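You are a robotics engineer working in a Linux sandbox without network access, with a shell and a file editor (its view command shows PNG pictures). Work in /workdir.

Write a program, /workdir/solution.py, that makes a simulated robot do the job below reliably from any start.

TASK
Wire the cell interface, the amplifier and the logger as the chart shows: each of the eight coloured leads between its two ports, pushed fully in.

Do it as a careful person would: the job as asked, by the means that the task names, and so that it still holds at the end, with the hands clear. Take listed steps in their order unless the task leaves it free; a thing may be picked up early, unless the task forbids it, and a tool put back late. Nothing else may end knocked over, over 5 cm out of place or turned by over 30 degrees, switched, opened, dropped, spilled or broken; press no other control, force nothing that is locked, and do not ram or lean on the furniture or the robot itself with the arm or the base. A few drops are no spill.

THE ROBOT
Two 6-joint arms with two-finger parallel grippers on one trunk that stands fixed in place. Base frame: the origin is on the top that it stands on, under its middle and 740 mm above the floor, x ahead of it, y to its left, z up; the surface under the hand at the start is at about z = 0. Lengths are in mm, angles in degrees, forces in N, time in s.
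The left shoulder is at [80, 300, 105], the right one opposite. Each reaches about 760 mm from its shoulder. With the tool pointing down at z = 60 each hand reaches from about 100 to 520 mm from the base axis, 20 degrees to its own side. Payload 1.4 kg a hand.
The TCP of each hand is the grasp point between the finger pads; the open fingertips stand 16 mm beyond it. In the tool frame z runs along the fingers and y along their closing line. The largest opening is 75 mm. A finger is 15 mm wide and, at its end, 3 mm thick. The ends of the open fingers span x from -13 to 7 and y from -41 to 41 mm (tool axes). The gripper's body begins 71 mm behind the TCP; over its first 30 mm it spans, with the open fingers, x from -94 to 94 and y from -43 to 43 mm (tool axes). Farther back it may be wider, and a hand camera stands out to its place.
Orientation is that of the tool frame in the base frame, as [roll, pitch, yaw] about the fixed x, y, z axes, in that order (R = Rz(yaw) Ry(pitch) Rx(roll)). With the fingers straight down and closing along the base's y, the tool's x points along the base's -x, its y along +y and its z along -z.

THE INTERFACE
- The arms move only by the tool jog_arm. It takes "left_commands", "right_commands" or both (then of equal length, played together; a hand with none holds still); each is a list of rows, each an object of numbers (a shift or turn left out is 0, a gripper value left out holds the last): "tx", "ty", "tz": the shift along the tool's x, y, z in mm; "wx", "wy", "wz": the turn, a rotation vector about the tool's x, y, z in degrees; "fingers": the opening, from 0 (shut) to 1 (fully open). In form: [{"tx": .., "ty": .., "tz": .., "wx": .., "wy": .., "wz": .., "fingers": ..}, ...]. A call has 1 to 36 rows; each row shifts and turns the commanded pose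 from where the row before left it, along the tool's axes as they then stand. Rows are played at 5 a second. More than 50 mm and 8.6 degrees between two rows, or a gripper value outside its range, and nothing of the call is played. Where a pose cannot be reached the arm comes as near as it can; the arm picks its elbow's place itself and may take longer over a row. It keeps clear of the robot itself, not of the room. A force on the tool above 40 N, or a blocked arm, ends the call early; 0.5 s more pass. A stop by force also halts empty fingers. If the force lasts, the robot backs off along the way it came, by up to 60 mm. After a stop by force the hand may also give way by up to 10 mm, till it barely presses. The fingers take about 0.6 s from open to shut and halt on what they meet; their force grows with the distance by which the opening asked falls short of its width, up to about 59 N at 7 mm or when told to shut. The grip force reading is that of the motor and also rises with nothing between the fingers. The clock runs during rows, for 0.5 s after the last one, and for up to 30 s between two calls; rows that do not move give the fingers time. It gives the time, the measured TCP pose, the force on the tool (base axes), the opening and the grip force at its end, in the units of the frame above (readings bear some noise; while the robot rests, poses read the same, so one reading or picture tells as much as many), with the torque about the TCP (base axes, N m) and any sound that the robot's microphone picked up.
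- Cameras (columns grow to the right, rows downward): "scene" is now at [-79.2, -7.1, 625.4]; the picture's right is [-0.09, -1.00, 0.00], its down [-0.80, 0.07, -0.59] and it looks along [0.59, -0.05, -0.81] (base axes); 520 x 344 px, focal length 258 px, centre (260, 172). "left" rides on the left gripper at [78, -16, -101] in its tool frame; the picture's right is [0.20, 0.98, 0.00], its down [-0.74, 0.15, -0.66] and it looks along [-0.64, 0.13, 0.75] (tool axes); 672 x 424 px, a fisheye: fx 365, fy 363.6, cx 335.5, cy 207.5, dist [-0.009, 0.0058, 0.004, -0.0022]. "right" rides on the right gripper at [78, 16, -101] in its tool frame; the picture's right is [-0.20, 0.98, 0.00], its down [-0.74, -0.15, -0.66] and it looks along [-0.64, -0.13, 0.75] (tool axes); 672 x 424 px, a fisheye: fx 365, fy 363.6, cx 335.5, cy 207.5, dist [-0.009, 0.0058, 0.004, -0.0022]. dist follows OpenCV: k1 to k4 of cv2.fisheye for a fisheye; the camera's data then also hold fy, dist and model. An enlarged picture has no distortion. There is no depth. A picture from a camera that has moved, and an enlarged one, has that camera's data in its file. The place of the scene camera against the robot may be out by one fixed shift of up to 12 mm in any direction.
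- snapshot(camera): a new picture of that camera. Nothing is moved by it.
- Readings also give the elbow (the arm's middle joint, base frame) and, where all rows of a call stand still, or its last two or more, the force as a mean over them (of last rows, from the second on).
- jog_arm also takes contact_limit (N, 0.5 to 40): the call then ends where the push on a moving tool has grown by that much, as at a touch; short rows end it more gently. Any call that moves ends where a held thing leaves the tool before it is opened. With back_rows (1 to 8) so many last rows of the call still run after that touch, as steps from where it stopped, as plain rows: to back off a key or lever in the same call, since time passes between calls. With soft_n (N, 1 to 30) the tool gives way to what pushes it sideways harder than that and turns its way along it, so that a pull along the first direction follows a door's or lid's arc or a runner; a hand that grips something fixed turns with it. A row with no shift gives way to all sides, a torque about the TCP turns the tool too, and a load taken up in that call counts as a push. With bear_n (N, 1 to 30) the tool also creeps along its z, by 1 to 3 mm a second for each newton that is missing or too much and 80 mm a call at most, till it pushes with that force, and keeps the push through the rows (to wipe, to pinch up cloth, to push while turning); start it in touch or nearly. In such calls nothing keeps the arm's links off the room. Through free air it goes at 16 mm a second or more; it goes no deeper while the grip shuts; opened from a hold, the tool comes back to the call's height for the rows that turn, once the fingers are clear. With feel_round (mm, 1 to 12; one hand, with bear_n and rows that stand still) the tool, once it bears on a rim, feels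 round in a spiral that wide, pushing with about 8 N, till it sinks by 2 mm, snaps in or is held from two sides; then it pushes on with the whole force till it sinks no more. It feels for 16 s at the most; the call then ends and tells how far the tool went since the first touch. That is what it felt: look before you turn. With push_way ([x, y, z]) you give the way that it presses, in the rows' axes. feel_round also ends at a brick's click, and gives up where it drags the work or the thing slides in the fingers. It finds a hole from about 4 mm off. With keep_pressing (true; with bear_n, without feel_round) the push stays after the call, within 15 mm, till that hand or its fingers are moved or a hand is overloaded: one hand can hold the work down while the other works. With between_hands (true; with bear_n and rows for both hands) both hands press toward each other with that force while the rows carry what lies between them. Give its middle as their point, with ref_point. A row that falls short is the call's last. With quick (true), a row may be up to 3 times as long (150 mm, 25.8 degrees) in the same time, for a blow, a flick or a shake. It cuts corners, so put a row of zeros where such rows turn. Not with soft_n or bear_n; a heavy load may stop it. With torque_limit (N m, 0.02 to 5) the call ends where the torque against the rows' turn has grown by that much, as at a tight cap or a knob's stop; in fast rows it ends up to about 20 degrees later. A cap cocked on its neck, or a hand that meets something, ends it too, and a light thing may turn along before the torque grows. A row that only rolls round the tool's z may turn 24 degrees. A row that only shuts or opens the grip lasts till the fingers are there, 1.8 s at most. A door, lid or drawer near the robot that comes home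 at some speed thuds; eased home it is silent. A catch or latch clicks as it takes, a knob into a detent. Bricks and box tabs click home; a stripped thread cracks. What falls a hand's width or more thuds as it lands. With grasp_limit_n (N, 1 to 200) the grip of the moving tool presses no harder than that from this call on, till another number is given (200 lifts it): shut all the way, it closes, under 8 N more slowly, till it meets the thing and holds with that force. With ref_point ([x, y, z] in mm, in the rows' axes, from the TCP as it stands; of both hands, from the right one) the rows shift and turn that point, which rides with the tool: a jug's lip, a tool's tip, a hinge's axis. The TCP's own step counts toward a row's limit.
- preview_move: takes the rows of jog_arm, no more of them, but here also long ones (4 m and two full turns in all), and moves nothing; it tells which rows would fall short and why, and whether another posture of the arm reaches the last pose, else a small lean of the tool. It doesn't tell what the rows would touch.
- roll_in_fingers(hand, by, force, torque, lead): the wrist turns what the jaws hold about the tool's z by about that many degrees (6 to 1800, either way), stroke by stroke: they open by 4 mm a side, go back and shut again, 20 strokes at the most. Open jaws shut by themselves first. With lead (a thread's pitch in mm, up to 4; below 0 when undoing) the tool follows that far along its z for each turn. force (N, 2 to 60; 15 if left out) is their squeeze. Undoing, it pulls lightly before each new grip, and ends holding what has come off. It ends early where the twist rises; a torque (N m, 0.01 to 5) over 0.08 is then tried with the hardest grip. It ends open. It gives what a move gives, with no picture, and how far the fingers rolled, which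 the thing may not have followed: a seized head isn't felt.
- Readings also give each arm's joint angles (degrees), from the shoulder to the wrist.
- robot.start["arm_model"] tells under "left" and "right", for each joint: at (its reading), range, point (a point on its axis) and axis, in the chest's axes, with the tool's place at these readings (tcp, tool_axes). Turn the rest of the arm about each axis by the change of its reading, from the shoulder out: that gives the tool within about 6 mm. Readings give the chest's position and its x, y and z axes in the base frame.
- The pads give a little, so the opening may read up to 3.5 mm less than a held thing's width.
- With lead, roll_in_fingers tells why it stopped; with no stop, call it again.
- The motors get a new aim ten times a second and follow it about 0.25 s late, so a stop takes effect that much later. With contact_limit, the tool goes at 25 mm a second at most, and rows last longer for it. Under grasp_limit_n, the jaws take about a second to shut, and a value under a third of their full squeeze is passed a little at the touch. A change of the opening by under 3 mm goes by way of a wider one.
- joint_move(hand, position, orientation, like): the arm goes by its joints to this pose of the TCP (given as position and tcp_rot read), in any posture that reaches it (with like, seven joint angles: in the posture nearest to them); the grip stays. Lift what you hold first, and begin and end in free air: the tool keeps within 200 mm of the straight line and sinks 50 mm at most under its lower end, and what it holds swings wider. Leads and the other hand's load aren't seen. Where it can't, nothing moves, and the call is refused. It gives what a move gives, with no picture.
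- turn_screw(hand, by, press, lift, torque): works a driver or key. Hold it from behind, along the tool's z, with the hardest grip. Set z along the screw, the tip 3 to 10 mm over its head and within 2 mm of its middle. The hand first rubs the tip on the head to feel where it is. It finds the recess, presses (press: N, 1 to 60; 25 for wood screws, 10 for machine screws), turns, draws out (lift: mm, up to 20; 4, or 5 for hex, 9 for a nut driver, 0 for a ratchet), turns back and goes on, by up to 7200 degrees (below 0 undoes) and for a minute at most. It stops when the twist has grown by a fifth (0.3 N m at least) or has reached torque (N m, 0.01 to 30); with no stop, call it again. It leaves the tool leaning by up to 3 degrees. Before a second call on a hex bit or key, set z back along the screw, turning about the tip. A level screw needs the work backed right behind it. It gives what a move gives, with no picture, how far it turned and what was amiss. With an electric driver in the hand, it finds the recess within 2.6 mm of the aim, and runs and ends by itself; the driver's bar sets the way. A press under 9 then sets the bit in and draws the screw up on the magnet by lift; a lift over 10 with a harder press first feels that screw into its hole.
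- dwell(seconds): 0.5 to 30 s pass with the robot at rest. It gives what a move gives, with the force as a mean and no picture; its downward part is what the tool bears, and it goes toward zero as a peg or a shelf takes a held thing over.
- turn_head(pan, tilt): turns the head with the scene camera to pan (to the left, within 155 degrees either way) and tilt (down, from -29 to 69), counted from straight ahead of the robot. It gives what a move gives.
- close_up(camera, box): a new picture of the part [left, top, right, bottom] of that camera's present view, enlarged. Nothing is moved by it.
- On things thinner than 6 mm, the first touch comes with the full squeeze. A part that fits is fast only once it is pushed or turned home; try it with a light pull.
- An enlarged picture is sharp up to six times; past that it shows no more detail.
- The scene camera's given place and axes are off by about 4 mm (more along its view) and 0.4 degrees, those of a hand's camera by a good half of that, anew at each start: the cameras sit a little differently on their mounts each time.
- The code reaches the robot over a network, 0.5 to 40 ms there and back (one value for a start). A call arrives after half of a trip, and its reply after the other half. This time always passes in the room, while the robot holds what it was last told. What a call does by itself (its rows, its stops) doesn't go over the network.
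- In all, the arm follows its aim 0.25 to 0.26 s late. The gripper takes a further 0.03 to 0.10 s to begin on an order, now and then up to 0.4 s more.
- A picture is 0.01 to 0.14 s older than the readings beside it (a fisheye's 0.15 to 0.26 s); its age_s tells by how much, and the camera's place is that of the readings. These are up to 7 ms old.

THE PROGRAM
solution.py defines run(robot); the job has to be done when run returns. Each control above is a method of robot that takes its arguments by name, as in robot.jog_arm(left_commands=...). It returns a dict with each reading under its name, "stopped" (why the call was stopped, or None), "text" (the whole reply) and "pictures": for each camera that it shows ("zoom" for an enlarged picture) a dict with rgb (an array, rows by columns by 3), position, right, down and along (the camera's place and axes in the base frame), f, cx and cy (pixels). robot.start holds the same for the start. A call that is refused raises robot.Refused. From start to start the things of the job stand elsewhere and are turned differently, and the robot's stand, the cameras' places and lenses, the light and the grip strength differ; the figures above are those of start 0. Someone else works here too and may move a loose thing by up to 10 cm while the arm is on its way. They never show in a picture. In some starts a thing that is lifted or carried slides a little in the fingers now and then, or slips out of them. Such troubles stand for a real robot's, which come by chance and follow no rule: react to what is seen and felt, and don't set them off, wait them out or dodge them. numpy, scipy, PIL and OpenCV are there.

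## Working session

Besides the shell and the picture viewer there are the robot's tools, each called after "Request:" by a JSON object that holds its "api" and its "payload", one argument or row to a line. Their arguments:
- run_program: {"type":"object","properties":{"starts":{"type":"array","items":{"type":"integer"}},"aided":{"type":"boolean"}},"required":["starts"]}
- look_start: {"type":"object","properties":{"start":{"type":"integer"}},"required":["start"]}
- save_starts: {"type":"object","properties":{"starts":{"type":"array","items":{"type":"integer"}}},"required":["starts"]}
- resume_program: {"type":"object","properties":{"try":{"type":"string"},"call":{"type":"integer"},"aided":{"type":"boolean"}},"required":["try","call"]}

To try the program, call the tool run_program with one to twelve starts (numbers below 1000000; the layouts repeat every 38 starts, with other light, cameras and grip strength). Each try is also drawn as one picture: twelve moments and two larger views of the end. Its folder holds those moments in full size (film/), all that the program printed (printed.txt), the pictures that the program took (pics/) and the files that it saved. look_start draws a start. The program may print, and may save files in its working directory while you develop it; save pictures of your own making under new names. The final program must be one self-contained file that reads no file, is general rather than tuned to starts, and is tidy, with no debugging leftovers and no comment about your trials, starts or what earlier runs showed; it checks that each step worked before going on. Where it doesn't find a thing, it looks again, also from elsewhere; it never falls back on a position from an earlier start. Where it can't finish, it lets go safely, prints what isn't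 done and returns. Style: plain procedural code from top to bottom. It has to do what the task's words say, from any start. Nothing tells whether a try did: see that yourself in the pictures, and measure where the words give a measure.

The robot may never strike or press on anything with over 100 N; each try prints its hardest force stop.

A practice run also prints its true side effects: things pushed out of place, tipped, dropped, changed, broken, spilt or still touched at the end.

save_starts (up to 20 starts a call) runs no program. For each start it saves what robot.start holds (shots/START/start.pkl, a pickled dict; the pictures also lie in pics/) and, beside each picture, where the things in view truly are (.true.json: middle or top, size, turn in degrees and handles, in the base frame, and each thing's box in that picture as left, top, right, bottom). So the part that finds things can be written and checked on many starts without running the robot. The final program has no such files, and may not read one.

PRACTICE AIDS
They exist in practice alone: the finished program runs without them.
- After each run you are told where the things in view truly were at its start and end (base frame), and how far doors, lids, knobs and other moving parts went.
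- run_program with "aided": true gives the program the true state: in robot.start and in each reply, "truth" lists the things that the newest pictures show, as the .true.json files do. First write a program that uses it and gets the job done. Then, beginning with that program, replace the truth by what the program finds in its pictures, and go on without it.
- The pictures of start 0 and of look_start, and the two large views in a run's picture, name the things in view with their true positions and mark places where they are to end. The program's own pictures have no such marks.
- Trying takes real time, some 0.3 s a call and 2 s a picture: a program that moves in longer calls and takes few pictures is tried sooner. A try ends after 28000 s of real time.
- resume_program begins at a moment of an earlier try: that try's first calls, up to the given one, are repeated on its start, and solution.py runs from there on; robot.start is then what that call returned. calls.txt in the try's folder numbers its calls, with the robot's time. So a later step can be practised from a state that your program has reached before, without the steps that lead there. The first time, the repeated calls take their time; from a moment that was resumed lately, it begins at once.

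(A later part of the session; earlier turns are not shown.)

```bash
cd /workdir && cat parts/p2_edges.py parts/p3_belief.py
```

```text
# ---------------------------------------------------------------- matching shapes to pictures

def given_pose(picture):
    return pose(np.array([picture['right'], picture['down'], picture['along']]).T, picture['position'])


def pixels(picture, points):
    """Where points show in an undistorted picture, whose camera stands at picture['pose']."""
    local = apply(inverse(picture['pose']), points)
    return local[..., :2] / np.maximum(local[..., 2:], 1.0) * picture['f'] + [picture['cx'], picture['cy']]


def sample(image, at):
    at = np.asarray(at, np.float32)
    return cv2.remap(image, at[..., 0], at[..., 1], cv2.INTER_LINEAR)


def crop(picture, point, half):
    left, top = np.maximum(pixels(picture, point) - half, 0).astype(int)
    return dict(picture, rgb=picture['rgb'][top:top + 2 * half, left:left + 2 * half],
                cx=picture['cx'] - left, cy=picture['cy'] - top)


def silhouettes(picture, solids):
    """1 where the picture shows one of the convex solids, each given by its corners."""
    mask = np.zeros(picture['rgb'].shape[:2], np.uint8)
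    for corners in solids:
        cv2.fillConvexPoly(mask, cv2.convexHull(pixels(picture, corners).clip(-9999, 9999).astype(np.int32)), 1)
    return mask


def logarithm(picture, blur):
    return cv2.GaussianBlur(np.log(picture['rgb'].astype(np.float32) + 8), (0, 0), blur)


def edge_field(picture, blur, crisp=False):
    """The way across the edge at each pixel, as a vector at twice its angle; short if it is faint.

    With crisp, smooth shading does not count as an edge.
    """
    (gx, gy), (wx, wy) = [[cv2.Sobel(image, -1, k, 1 - k) / 8 for k in (1, 0)]
                          for image in (logarithm(picture, blur), logarithm(picture, 2.5 * blur))]
    field = np.dstack([(gx * gx - gy * gy).sum(2), (2 * gx * gy).sum(2)])
    field /= np.linalg.norm(field, axis=2, keepdims=True) + (0.03 / blur) ** 2
    if crisp:
        field *= np.clip(2 - 2 * (gx * wx + gy * wy).sum(2) / ((gx * gx + gy * gy).sum(2) + 1e-9), 0, 1)[..., None]
    return field


def normals_in(picture, points, tangents):
    along = pixels(picture, points + 0.1 * tangents) - pixels(picture, points)
    along /= np.linalg.norm(along, axis=-1, keepdims=True) + 1e-9
    return np.stack([along[..., 1], -along[..., 0]], -1)


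def edge_scores(picture, field, T, outline, shifts):
    """How well an outline at the pose T lies on the picture's edges, for each of the shifts."""
    points, tangents = apply(T, outline[0]), outline[1] @ T[:3, :3].T
    across = normals_in(picture, points + shifts.mean(0), tangents)
    wanted = np.c_[across[:, 0] ** 2 - across[:, 1] ** 2, 2 * across[:, 0] * across[:, 1]]
    found = sample(field, pixels(picture, points + shifts[:, None]))
    return np.maximum(np.einsum('spk,pk->sp', found, wanted), 0).mean(1)


def fit_edges(picture, start, outline, reaches, give, dark=False):
    """Moves a pose till its outline lies on the edges. give: how far it may be off, in its own axes.

    With dark, only edges count that are darker on the inside.
    Returns the pose, the information that the picture holds about it, and the share of the outline found.
    """
    image, (points, tangents) = logarithm(picture, 1.0), outline
    firmness, moved = np.diag(1 / np.square(give)), np.zeros(6)
    for reach in reaches:
        T = start @ from_vector(moved)
        at = pixels(picture, apply(T, points))
        across = normals_in(picture, apply(T, points), tangents @ T[:3, :3].T)
        offsets = steps(reach + 1, 0.5)
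        lines = sample(image, at[:, None] + offsets[:, None] * across[:, None])
        rise, offsets = lines[:, 2:] - lines[:, :-2], offsets[2:-2]
        slope = np.linalg.norm(np.maximum(rise, 0) if dark else rise, axis=2)
        before, here, after = slope[:, :-2], slope[:, 1:-1], slope[:, 2:]
        peaks = np.sqrt(here) * ((here >= before) & (here >= after)) * np.exp(-(offsets / reach) ** 2)
        best = (np.arange(len(at)), peaks.argmax(1))
        bend = np.minimum(before[best] - 2 * here[best] + after[best], -1e-6)
        target = (at * across).sum(1) + offsets[best[1]] + 0.25 * (before[best] - after[best]) / bend
        inside = np.all((at > reach + 2) & (at < np.array(image.shape[1::-1]) - reach - 3), 1)
        seen = inside & (peaks[best] > 0) & (here[best] > 0.012)
        for _ in range(3):
            misses = np.array([(pixels(picture, apply(start @ from_vector(moved + nudge), points)) * across).sum(1)
                               - target for nudge in np.r_[np.zeros((1, 6)), 0.01 * np.eye(6)]])
            miss, slopes = misses[0], (misses[1:] - misses[0]) / 0.01
            weight = 0.5 * seen / (1 + (miss / max(0.7, reach / 3)) ** 2) ** 2
            information = (slopes * weight) @ slopes.T
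            moved -= np.linalg.solve(information + firmness, slopes @ (weight * miss) + firmness @ moved)
    return start @ from_vector(moved), information, np.mean(seen & (abs(miss) < 1)) / max(inside.mean(), 0.2)


def disc_outline(places, dots=40):
    """Points on the rims of the discs at these places in a row, and the rims' directions there."""
    angle = np.tile(np.arange(dots) * 2 * np.pi / dots, len(places))
    middle = -PITCH * np.repeat(places, dots)
    return (np.c_[0 * angle, middle + DISC * np.cos(angle), DISC * np.sin(angle)],
            np.c_[0 * angle, -np.sin(angle), np.cos(angle)])


def behind_body(points, eye):
    """Which points a plug's body hides from the eye; all in the plug's frame."""
    way = eye - points
    way /= np.linalg.norm(way, axis=1, keepdims=True)
    walls = (np.array([[[-10.5, -6.6, -6.6]], [[10.0, 6.6, 6.6]]]) - points) / (way + 1e-9)
    return walls.max(0).min(1) > np.maximum(walls.min(0).max(1), 0)


def plug_outline(eye, spacing):
    """Points on the edges of a plug that show from the eye, and the edges' directions there."""
    profile = np.array([(-12, 0), (-12, 5), (-10, HALF), (10, HALF), (11.2, 5.8), (11.2, 0)])
    rise = np.diff(profile, axis=0)
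    sides = [turn(x=90 * k) for k in range(4)]
    facing = [[(R.T @ eye - [x, 0, half]) @ [-dh, 0, dx] > 0 for (x, half), (dx, dh) in zip(profile, rise)]
              for R in sides]
    edges = []
    for k, R in enumerate(sides):
        for i, (x, half) in enumerate(profile[1:-1], 1):
            if facing[k][i - 1] or facing[k][i]:
                edges.append((R @ [x, -half, half], R @ [x, half, half]))
            if i < 4 and (facing[k][i] or facing[k - 1][i]):
                edges.append((R @ [x, half, half], R @ profile[i + 1, [0, 1, 1]]))
    aside = np.array([0, -eye[2], eye[1]]) / np.hypot(eye[1], eye[2])
    for x0, r0, x1, r1 in ((TAIL, 2.9, -12, 4.3), (11.2, 6, COLLAR, 6), (COLLAR, 1.75, TIP - 2, 1.75)):
        edges += [([x0, 0, 0] + sign * r0 * aside, [x1, 0, 0] + sign * r1 * aside) for sign in (1, -1)]
    points, tangents = [], []
    for a, b in edges:
        length = np.linalg.norm(b - a)
        count = round(length * np.linalg.norm(np.cross(b - a, eye)) / length / np.linalg.norm(eye) / spacing)
        points += [a + (b - a) * (k + 0.5) / count for k in range(count)]
        tangents += [(b - a) / length] * count
    shown = ~behind_body(np.array(points), eye)
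    return np.array(points)[shown], np.array(tangents)[shown]


def eye_of(picture, T):
    return apply(inverse(T), picture['pose'][:3, 3])


def colour_masks(rgb, ground):
    """For each lead, where a picture has its colour; ground is the colour of the bare table."""
    ratio = (rgb + np.float32(1)) / (ground + np.float32(1))
    red, green, blue = ratio[..., 0], ratio[..., 1], ratio[..., 2]
    a, b, light = 0.866 * (red - green), (red + green) / 2 - blue, ratio.max(2)
    hue, vivid = np.degrees(np.arctan2(b, a)), np.hypot(a, b) / light
    masks = {colour: (vivid > 0.28) & (abs(wrapped(hue - middle)) < (11 if middle < 90 else 25))
             for colour, middle in HUES.items()}
    masks['white'] = (vivid < 0.22) & (light > 1.17)
    masks['black'] = (vivid < 0.3) & (light < 0.6)
    return masks


def colour_scores(picture, mask, T, shifts):
    """How well a plug at T fits a mask, for each shift: filled body and tail, bare pin and flanks."""
    body = points_of(steps(8, 4), steps(5, 5), steps(5, 5))
    tail = points_of([-14, -17, -20, -23], [0], [0])
    pin = points_of([14, 17, 20, 23], [0], [0])
    flanks = points_of(steps(8, 4), [-10, 10], [-3, 3])
    scores = 0
    for points, weight in ((body, 1.0), (tail, 0.25), (pin, -0.25), (flanks, -0.3)):
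        points = points if points is body else points[~behind_body(points, eye_of(picture, T))]
        if len(points):
            scores = scores + weight * sample(mask, pixels(picture, apply(T, points) + shifts[:, None])).mean(1)
    return scores


def search_plug(picture, field, mask, poses, shifts, spacing=2.0):
    """Each of the poses with its best shift, as (score, pose), the best first. mask may be None."""
    found = []
    for T in poses:
        scores = edge_scores(picture, field, T, plug_outline(eye_of(picture, T), spacing), shifts)
        if mask is not None:
            scores = scores + colour_scores(picture, mask, T, shifts)
        found.append((scores.max(), shifted(T, shifts[scores.argmax()])))
    return sorted(found, key=lambda pair: -pair[0])


# ---------------------------------------------------------------- calibration

# One Kalman filter holds, for each arm, the offsets of its joints, their sag under the hand's weight and
# the error of its camera's mount; then the error of the scene camera; then x, y and heading of each box.
ARM_AT, MOUNT_AT, BOXES_AT = {'left': 0, 'right': 18}, {'left': 12, 'right': 30, 'scene': 36}, 42
ARM_DOUBT = [1.5, 2, 2, 2, 2, 2.5] + [1] * 6 + [0.7, 0.7, 1, 0.25, 0.25, 0.25]
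FIRST_DOUBT = ARM_DOUBT * 2 + [7, 7, 8, 0.5, 0.5, 0.5] + [30, 30, 8] * 3


def joint_errors(belief, hand, q):
    offsets, sags = belief[ARM_AT[hand]:ARM_AT[hand] + 12].reshape(2, 6)
    return offsets + sags * jacobian(hand, q, [-30, 0, -110])[2] / 300


def true_pose(belief, hand, read):
    q = joints_for(hand, read)
    return forward(hand, q + joint_errors(belief, hand, q))


def reading_for(belief, hand, T):
    """What the arm reads when its tool truly is at T."""
    q = joints_for(hand, T)
    return forward(hand, q - joint_errors(belief, hand, q - joint_errors(belief, hand, q)))


def where(job, hand):
    return true_pose(job.belief, hand, read_pose(job.reply, hand))


def camera_pose(job, belief, picture):
    camera = picture['camera']
    error = from_vector(belief[MOUNT_AT[camera]:MOUNT_AT[camera] + 6])
    if camera == 'scene':
        return given_pose(picture) @ error
    return true_pose(belief, camera, picture['read']) @ job.mount[camera] @ error


def port_pose(belief, port):
    x, y, heading = belief[BOXES_AT + 3 * port[0]:][:3]
    return level_pose([x, y, PORT_Z], heading) @ pose(place=[0, -PITCH * port[1], 0])


def seat_pose(job, port):
    """The pose of a plug that is fully in."""
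    return port_pose(job.belief, port) @ pose(place=[-COLLAR, 0, 0])


def unfinished(job):
    return [colour for colour, ports in CHART.items() if any(port not in job.seated for port in ports)]


def doubt_box(job, box):
    at = BOXES_AT + 3 * box
    job.doubt[at:at + 3, at:at + 3] += np.diag([1.5, 1.0, 0.4]) ** 2


def place_box(job, box, T):
    job.belief[BOXES_AT + 3 * box:][:3] = *T[:2, 3], heading_of(T)
    doubt_box(job, box)


def learn(job, picture, port, seen, information):
    """Corrects the belief by the pose at which a picture showed a port."""
    measured = inverse(picture['pose']) @ seen

    def miss(belief):
        return to_vector(inverse(measured) @ inverse(camera_pose(job, belief, picture)) @ port_pose(belief, port))

    belief, at = job.belief, MOUNT_AT[picture['camera']]
    for _ in range(2):
        missed = miss(belief)
        slopes = np.array([miss(belief + nudge) - missed for nudge in 0.01 * np.eye(len(belief))]).T / 0.01
        play = slopes[:, at:at + 6] * ([0.6, 0.6, 0.6, 0.3, 0.3, 0.3] if picture['camera'] in SIDE else 0.03)
        noise = (2 * np.linalg.inv(information + 1e-3 * np.eye(6)) + play @ play.T
                 + np.diag([0.5, 0.2, 0.5, 0.3, 1.0, 0.4]) ** 2)
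        gain = job.doubt @ slopes.T @ np.linalg.inv(slopes @ job.doubt @ slopes.T + noise)
        belief = job.belief - gain @ (missed - slopes @ (belief - job.belief))
    job.belief, job.doubt = belief, job.doubt - gain @ slopes @ job.doubt


# ---------------------------------------------------------------- the view from the head

TABLE = grid_of(np.arange(0, 560), np.arange(-780, 781), [HALF])[:, :, 0]


def scene_view(job, region, focus=900):
    """One sharp picture of a region (a list of points), pieced together from enlargements."""
    whole = dict(job.robot.snapshot(camera='scene')['pictures']['scene'], camera='scene')
    whole['pose'] = camera_pose(job, job.belief, whole)
    size, zoom = np.array(whole['rgb'].shape[1::-1]), focus / whole['f']
    at, last = pixels(whole, region) * zoom, np.floor(size * zoom - size)
    low = np.clip(at.min(0), 0, last).astype(int)
    high = np.clip(at.max(0) - size, low, last).astype(int)
    view = dict(whole, rgb=np.zeros((*(high - low + size)[::-1], 3), np.uint8), f=focus,
                cx=whole['cx'] * zoom - low[0], cy=whole['cy'] * zoom - low[1])
    for corner in points_of(*[np.linspace(a, b, int(np.ceil((b - a) / (n - 6))) + 1)
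                              for a, b, n in zip(low, high, size)]):
        tile = job.robot.close_up(camera='scene', box=(np.r_[corner, corner + size] / zoom).tolist())
        tile = tile['pictures']['zoom']
        scale = focus / tile['f']
        place = np.array([[scale, 0, view['cx'] - scale * tile['cx']], [0, scale, view['cy'] - scale * tile['cy']]])
        cv2.warpAffine(tile['rgb'], place, view['rgb'].shape[1::-1], view['rgb'], cv2.INTER_LINEAR,
                       cv2.BORDER_TRANSPARENT)
    return view


def table_view(job):
    sides = (-750, 750) if job.wall is None else (job.wall, job.wall + 1200)
    return scene_view(job, [[x, y, z] for x, z in ((25, 0), (500, 90)) for y in sides])


def head_views(job):
    """Pictures of the table, each with the head turned another way."""
    for pan, tilt in ((0, 60), (0, 48), (15, 55), (-15, 55)):
        job.robot.turn_head(pan=pan, tilt=tilt)
        yield table_view(job)


def find_boxes(view):
    """The poses of the three boxes, by the rows of discs on their panels; None if one is missing."""
    step, field = 1.5, edge_field(view, 1.2)
    spots = grid_of(np.arange(280, 540, step), np.arange(-540, 580, step), [PORT_Z])[:, :, 0]
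    discs = {}
    for heading in range(-30, 31, 15):
        T, outline = level_pose((0, 0, 0), heading), disc_outline([0], 20)
        score = np.hstack([edge_scores(view, field, T, outline, strip.reshape(-1, 3)).reshape(strip.shape[:2])
                           for strip in np.array_split(spots, 24, axis=1)])
        discs[heading] = cv2.GaussianBlur(cv2.dilate(score, np.ones((3, 3))), (0, 0), 0.8)
< truncated lines 313-339 >
...""
    expected, outline = port_pose(job.belief, (box, 0)), disc_outline(range(PORTS[box]), 20)
    plugs = silhouettes(view, [apply(seat_pose(job, port), points_of([-24, 16], [-8, 8], [-8, 8]))
                               for port in job.seated])
    shown = sample(plugs, pixels(view, apply(expected, outline[0]))[None])[0] == 0
    outline, field = tuple(part[shown] for part in outline), edge_field(view, 1.5)
    for reach in (0, 30, 110):
        shifts, best = points_of(steps(reach, 2), steps(reach, 2), [0]), -1
        for heading in steps(reach / 4, 2):
            T = expected @ pose(turn(z=heading))
            scores = edge_scores(view, field, T, outline, shifts)
            if scores.max() > best:
                best, found = scores.max(), shifted(T, shifts[scores.argmax()])
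        seen, _, share = fit_edges(view, found, outline, (4, 3, 2, 2), (8, 8, 0.1, 0.1, 0.1, 3), dark=True)
        if share > 0.68:
            if abs(apply(seen, outline[0]) - apply(expected, outline[0])).max() > 3:
                place_box(job, box, seen)
            return True
    return False


def find_wall(view):
    """The y of the line where the table meets the wall on the right."""
    strip = TABLE[200:, :420] * [1, 1, 0]
    at = pixels(view, strip)
    slope = abs(cv2.Sobel(sample(logarithm(view, 1.0).mean(2), at), -1, 1, 0))
    return strip[0, np.median(slope * (at[..., 0] < view['rgb'].shape[1] - 5), axis=0).argmax(), 1]


def fingers_in(job, picture):
    """The corners of the two fingers in a hand's picture."""
    half = job.reply[picture['camera'] + '_gripper_width'] / 2
    return [apply(picture['tool'], [(x, side * (half + y), z) for x, z, thick in FINGER for y in (0, thick)])
            for side in (1, -1)]


def parked_robot():
    """The corners of those parts of the parked robot that hide some of the table from the head."""
    solids = [points_of([-50, 50], [-50, 50], [0, 40]), points_of([-50, 32], [-800, 800], [0])]
    for hand, side in SIDE.items():
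        solids.append(np.concatenate([joint + points_of([-38, 22], [-38, 38], [-15, 15])
                                      for joint in links(hand, PARKED)[0][:2]]))
        solids.append(points_of([20, 97], [195 * side, 350 * side], [0, 5]))
        solids.append(points_of([-20, 106], [258 * side, 346 * side], [0, 138]))
    return solids


def hidden_table(job, view):
    """Where the boxes or the plugs in them hide the table, and where the robot's black and white parts do."""
    rack = [apply(port_pose(job.belief, (box, 0)), points_of(*box_span(box).T)) for box in range(3)]
    rack += [np.r_[left[[0, 1, 4, 5]], right[[2, 3, 6, 7]]] for left, right in zip(rack, rack[1:])]
    rack += [apply(seat_pose(job, port), points_of([-14, 16], [-8, 8], [-8, 8])) for port in job.seated]
    robot = fingers_in(job, view) if view['camera'] in SIDE else parked_robot()
    at, far = pixels(view, TABLE), port_pose(job.belief, (AMPLIFIER, 0))[0, 3] + 90
    outside = (abs(TABLE[..., 1] - job.wall - 588) > 578) | (TABLE[..., 0] > far)
    return (sample(1 - silhouettes(view, rack), at) == 0) | outside, sample(silhouettes(view, robot), at) > 0


def without_specks(mask, least):
    _, labels, sizes, _ = cv2.connectedComponentsWithStats(np.uint8(mask))
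    return np.float32(mask & (sizes[labels, cv2.CC_STAT_AREA] >= least))


def map_leads(job, view):
    """The table in a picture: for each lead, the colour of the bare table and a map of where the lead lies.

    The white lead is told from the table's lit parts, the black one from its shaded parts.
    """
    above, (rack, robot) = sample(view['rgb'], pixels(view, TABLE)), hidden_table(job, view)
    bare = np.where((rack | robot)[..., None], np.median(above[~rack & ~robot], 0), cv2.blur(above, (3, 3)))
    lit = cv2.resize(percentile_filter(bare[::5, ::5], 68, (13, 13, 1)).astype(np.float32), above.shape[1::-1])
    grounds = {**dict.fromkeys(CHART, lit), 'black': cv2.medianBlur(above, 51)}
    masks = {**colour_masks(above, lit), 'black': colour_masks(above, grounds['black'])['black']}
    masks['black'] &= cv2.dilate(np.uint8(rack), np.ones((13, 13))) == 0
    masks = {colour: mask & ~rack & (~robot | (colour in HUES)) for colour, mask in masks.items()}
    leads = {colour: without_specks(masks[colour], 35) for colour in HUES}
    for colour in ('white', 'black'):   # the pins and the shadows of the other leads do not count
        apart = cv2.dilate(sum(leads.values()), np.ones((11, 11))) == 0
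        leads[colour] = without_specks(masks[colour] & apart, 110 if colour in unfinished(job) else 220)
    return SimpleNamespace(view=view, grounds=grounds, masks=masks, leads=leads)


def survey(job):
    """Looks at the boxes and the leads from the head."""
    for view in head_views(job):
        if all([follow_box(job, view, box) for box in range(3)]):
            return map_leads(job, view)
    raise Trouble('a box is no longer found')


def on_table(image, points):
    """The values of a map of the table at some points."""
    return sample(image, (np.asarray(points) - TABLE[0, 0])[None, :, 1::-1])[0]


def cable_behind(lead, plug):
    """How much of a cable runs on from the tail of a plug at this pose, from 0 to 1."""
    fan = np.array([[turn(z=off)[:, 0] * -back for off in steps(45, 5)] for back in (14, 18, 22, 26)]) + [TAIL, 0, 0]
    return on_table(lead, apply(plug, fan.reshape(-1, 3))).reshape(4, -1).max(1).mean()


def find_plugs(job, table, colour):
    """The loose plugs of a lead."""
    lead, found, plugs = table.leads[colour], [], []
    filled = cv2.GaussianBlur(np.float32(table.masks[colour]), (0, 0), 5)
    shifts, zoom = points_of(steps(6, 1.5), steps(6, 1.5), [0]), 1.7 if table.view['camera'] in SIDE else 1
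    while filled.max() > 0.44 and len(found) < 10:
        spot = np.unravel_index(filled.argmax(), filled.shape)
        cv2.circle(filled, spot[::-1], 19, 0, -1)
        near = crop(table.view, TABLE[spot], round(60 * zoom))
        field, mask = edge_field(near, zoom), np.float32(colour_masks(near['rgb'], table.grounds[colour][spot])[colour])
        fitted = search_plug(near, field, mask, [level_pose(TABLE[spot], h) for h in range(0, 360, 12)], shifts)
        T = max(fitted, key=lambda pair: pair[0] + 0.3 * cable_behind(lead, pair[1]))[1]
        score, T = search_plug(near, field, mask, [T @ pose(turn(z=h)) for h in steps(9, 3)], shifts / 3, 1.0)[0]
        misses = sum(name == colour and np.linalg.norm(place - T[:3, 3]) < 12 for name, place in job.missed)
        found.append((score + 0.3 * cable_behind(lead, T) - 0.2 * misses, T))
    for score, T in sorted(found, key=lambda pair: -pair[0]):
        if score > 1.3 and all(np.linalg.norm(T[:3, 3] - other.pose[:3, 3]) > 28 for other in plugs):
            plugs.append(SimpleNamespace(colour=colour, pose=T, score=score))
    return plugs[:sum(port not in job.seated for port in CHART[colour])]


# ---------------------------------------------------------------- the view from a hand

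def hand_view(job, hand, point, half):
    """An enlarged picture from a hand's camera, round a point given in the tool's frame."""
    whole = job.robot.start['pictures'][hand]
    way = apply(inverse(job.mount[hand]), point)
    aside = np.hypot(way[0], way[1]) + 1e-9
    middle = way[:2] / aside * np.arctan2(aside, way[2]) * whole['f'] + [whole['cx'], whole['cy']]
    middle = np.clip(middle, half, np.array(whole['rgb'].shape[1::-1]) - half)
    picture = job.robot.close_up(camera=hand, box=np.r_[middle - half, middle + half].tolist())['pictures']['zoom']
    picture = dict(picture, camera=hand, read=given_pose(picture) @ inverse(job.given_mount[hand]))
    return dict(picture, pose=camera_pose(job, job.belief, picture), tool=true_pose(job.belief, hand, picture['read']))


def measure_mount(job, hand):
    """Finds where a hand's camera truly sits, by the tips of the open fingers against the wall."""
    tips = np.array([[7, 39.2, 16], [7, -39.2, 16]])
    picture = dict(hand_view(job, hand, tips.mean(0), 150), pose=job.mount[hand])
    grey, sums, targets = cv2.GaussianBlur(picture['rgb'].mean(2), (0, 0), 1), 0, 0
    for tip, (u, v) in zip(tips, pixels(picture, tips).astype(int)):
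        left, top = max(u - 60, 0), max(v - 60, 0)
        window = grey[top:v + 60, left:u + 60]
        dark = window < (np.median(window[:10]) + np.percentile(window, 2)) / 2
        row = np.argmax(dark.sum(1) >= 4)
        if row == 0:
            return
        column = np.nonzero(dark[row:row + 4])[1].mean()
        ray = job.mount[hand][:3, :3] @ [left + column - picture['cx'], top + row - picture['cy'], picture['f']]
        across = np.eye(3) - np.outer(ray, ray) / (ray @ ray)
        sums, targets = sums + across, targets + across @ tip
    place = np.linalg.solve(sums, targets)
    if np.linalg.norm(place - job.mount[hand][:3, 3]) < 12:
        job.mount[hand] = pose(job.mount[hand][:3, :3], place)


def unhidden(job, picture, T, outline, plugs=()):
    """The part of an outline at the pose T that neither the fingers nor these plugs hide."""
    solids = fingers_in(job, picture) + [apply(plug, points_of([-12, 15], [-7.5, 7.5], [-7.5, 7.5])) for plug in plugs]
    shown = sample(1 - silhouettes(picture, solids), pixels(picture, apply(T, outline[0]))[None])[0] > 0
    return outline[0][shown], outline[1][shown]


def sight_port(job, picture, port, expected, reach, plugs=(), least=0.4):
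    """The pose of a port in a hand's picture, the information on it, and the share of the discs' rims found.

    reach: how far off it may be.
    """
    plugs = [*plugs, *(expected @ inverse(port_pose(job.belief, port)) @ seat_pose(job, other)
                       for other in job.seated)]
    places = np.arange(PORTS[port[0]]) - port[1]
    outline = unhidden(job, picture, expected, disc_outline(places, 16 if reach > 15 else 40), plugs)
    if len(outline[0]) < 12:
        raise Trouble('the panel is hidden')
    step = 1.5 if reach > 15 else 0.5
    scale = picture['f'] / np.linalg.norm(eye_of(picture, expected))
    field = edge_field(picture, 0.7 * step * scale)
    shifts = points_of([0], steps(reach, step), steps(reach, step)) @ expected[:3, :3].T
    toward = -eye_of(picture, expected) / np.linalg.norm(eye_of(picture, expected))
    best = -1
    for depth, roll in points_of(steps(reach / 2, 3 * reach / 8 + 2), steps(reach / 6, 2)):
        T = expected @ pose(turn(*(roll * toward)), depth * toward)
        scores = edge_scores(picture, field, T, outline, shifts)
        if scores.max() > best:
            best, found = scores.max(), shifted(T, shifts[scores.argmax()])
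    give, fitted = [5] * 3 + [reach / 10 + 0.7] * 3, []
    for slip in (0, -PITCH, PITCH) if reach > 15 else (0,):   # the row also matches one place off
        T = found @ pose(place=[0, slip, 0])
        outline = unhidden(job, picture, T, disc_outline(places, 60), plugs)
        if len(outline[0]) > 12:
            fitted.append(fit_edges(picture, T, outline, (6, 4, 3, 2, 2), give, dark=True))
    fitted.sort(key=lambda fit: 0.002 * abs(apply(inverse(expected), fit[0][:3, 3])[1]) - fit[2])
    if not fitted or fitted[0][2] < least:
        raise Trouble('the panel is not seen well')
    return fitted[0]


def fit_plug(job, picture, mask, poses, shifts, give):
    """Searches the poses with the shifts for a plug and fits the best finds; returns a score and the pose."""
    scale = picture['f'] / np.linalg.norm(eye_of(picture, poses[0]))
    fine, fitted = edge_field(picture, 0.2 * scale, True), []
    for _, T in search_plug(picture, edge_field(picture, 0.45 * scale, True), mask, poses, shifts, 1.5)[:4]:
        for reaches in ((10, 7, 5), (4, 3, 2, 2)):
            outline = unhidden(job, picture, T, plug_outline(eye_of(picture, T), 0.7))
            if len(outline[0]) > 40:
                T = fit_edges(picture, T, outline, reaches, give)[0]
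        fitted.append(T)
    return search_plug(picture, fine, None, fitted, np.zeros((1, 3)), 0.7)[0]


def sight_lying_plug(job, picture, plug):
    """The pose of a plug on the table in a hand's picture. It may lie tilted on another lead."""
    around = apply(plug.pose, points_of(steps(30, 5), [-25, -20, -15, 15, 20, 25], [-HALF]))
    ground = np.median(sample(picture['rgb'], pixels(picture, around)[None])[0], axis=0)
    masks = colour_masks(picture['rgb'], ground)
    mask = masks[plug.colour] if plug.colour != 'white' else ~np.any([masks[c] for c in masks if c != 'white'], 0)
    mask = 0.4 * cv2.GaussianBlur(mask.astype(np.float32), (0, 0), 2)
    shifts = points_of(steps(14, 0.8), steps(12, 0.8), [0]) @ plug.pose[:3, :3].T
    flat = [plug.pose @ pose(turn(z=h)) for h in steps(18, 6)]
    tilted = [plug.pose @ pose(turn(z=h) @ turn(y=pitch) @ turn(x=roll), [0, 0, abs(roll) / 15 + abs(pitch) / 5])
              for h, pitch, roll in points_of(steps(18, 9), [-10, 0, 10, 20], np.arange(-30, 46, 15))]
    best = (0, None)
    for hint, poses in ((mask, flat), (None, flat), (None if plug.colour == 'black' else mask, tilted)):
        if best[0] < 0.55:
            best = max(best, fit_plug(job, picture, hint, poses, shifts, (3, 3, 3, 6, 5, 5)), key=lambda fit: fit[0])
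    if best[0] < 0.36:
        job.missed.append((plug.colour, plug.pose[:3, 3]))
        raise Trouble('the plug is not where it was')
    return best[1]


def sight_held_plug(job, picture, grip):
    """The pose of the held plug in the tool's frame: its place by its back, its tilt by the far edge of its top."""
    start = picture['tool'] @ grip
    picture = crop(picture, start[:3, 3], 150)
    field, eye = edge_field(picture, 1.5, True), eye_of(picture, start)
    points, tangents = plug_outline(eye, 0.7)
    back = tuple(part[abs(points[:, 0] + 11) < 1.1] for part in (points, tangents))
    shifts, best = points_of([0], steps(2, 0.2), steps(6, 0.2)) @ start[:3, :3].T, -1
    for depth in steps(8, 2):
        T = start @ pose(place=-depth * eye / np.linalg.norm(eye))
        scores = edge_scores(picture, field, T, back, shifts) - 0.0006 * depth ** 2
        if scores.max() > best:
            best, found = scores.max(), shifted(T, shifts[scores.argmax()])
    found = fit_edges(picture, found, back, (3, 2, 2), (2, 1, 2, 0.7, 0.1, 0.1))[0]
    far, hinge = (points_of([10], steps(4.5, 0.5), [HALF]), np.tile([0, 1.0, 0], (19, 1))), pose(place=[-10, 0, HALF])
    tilted = {pitch: found @ hinge @ pose(turn(y=pitch)) @ inverse(hinge) for pitch in steps(14, 0.25)}
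    T = tilted[max(tilted, key=lambda pitch: edge_scores(picture, field, tilted[pitch], far, np.zeros((1, 3)))[0]
                   * (0.45 + 0.55 * np.exp(-(pitch / 5) ** 2)) * (eye_of(picture, tilted[pitch])[2] > HALF + 5))]
    outline = unhidden(job, picture, T, plug_outline(eye_of(picture, T), 0.5))
    if best < 0.33 or len(outline[0]) < 40:
        raise Trouble('the plug is not seen well in the fingers')
    return inverse(picture['tool']) @ fit_edges(picture, T, outline, (2, 2), (2, 1, 2, 0.7, 3, 0.4))[0]
```

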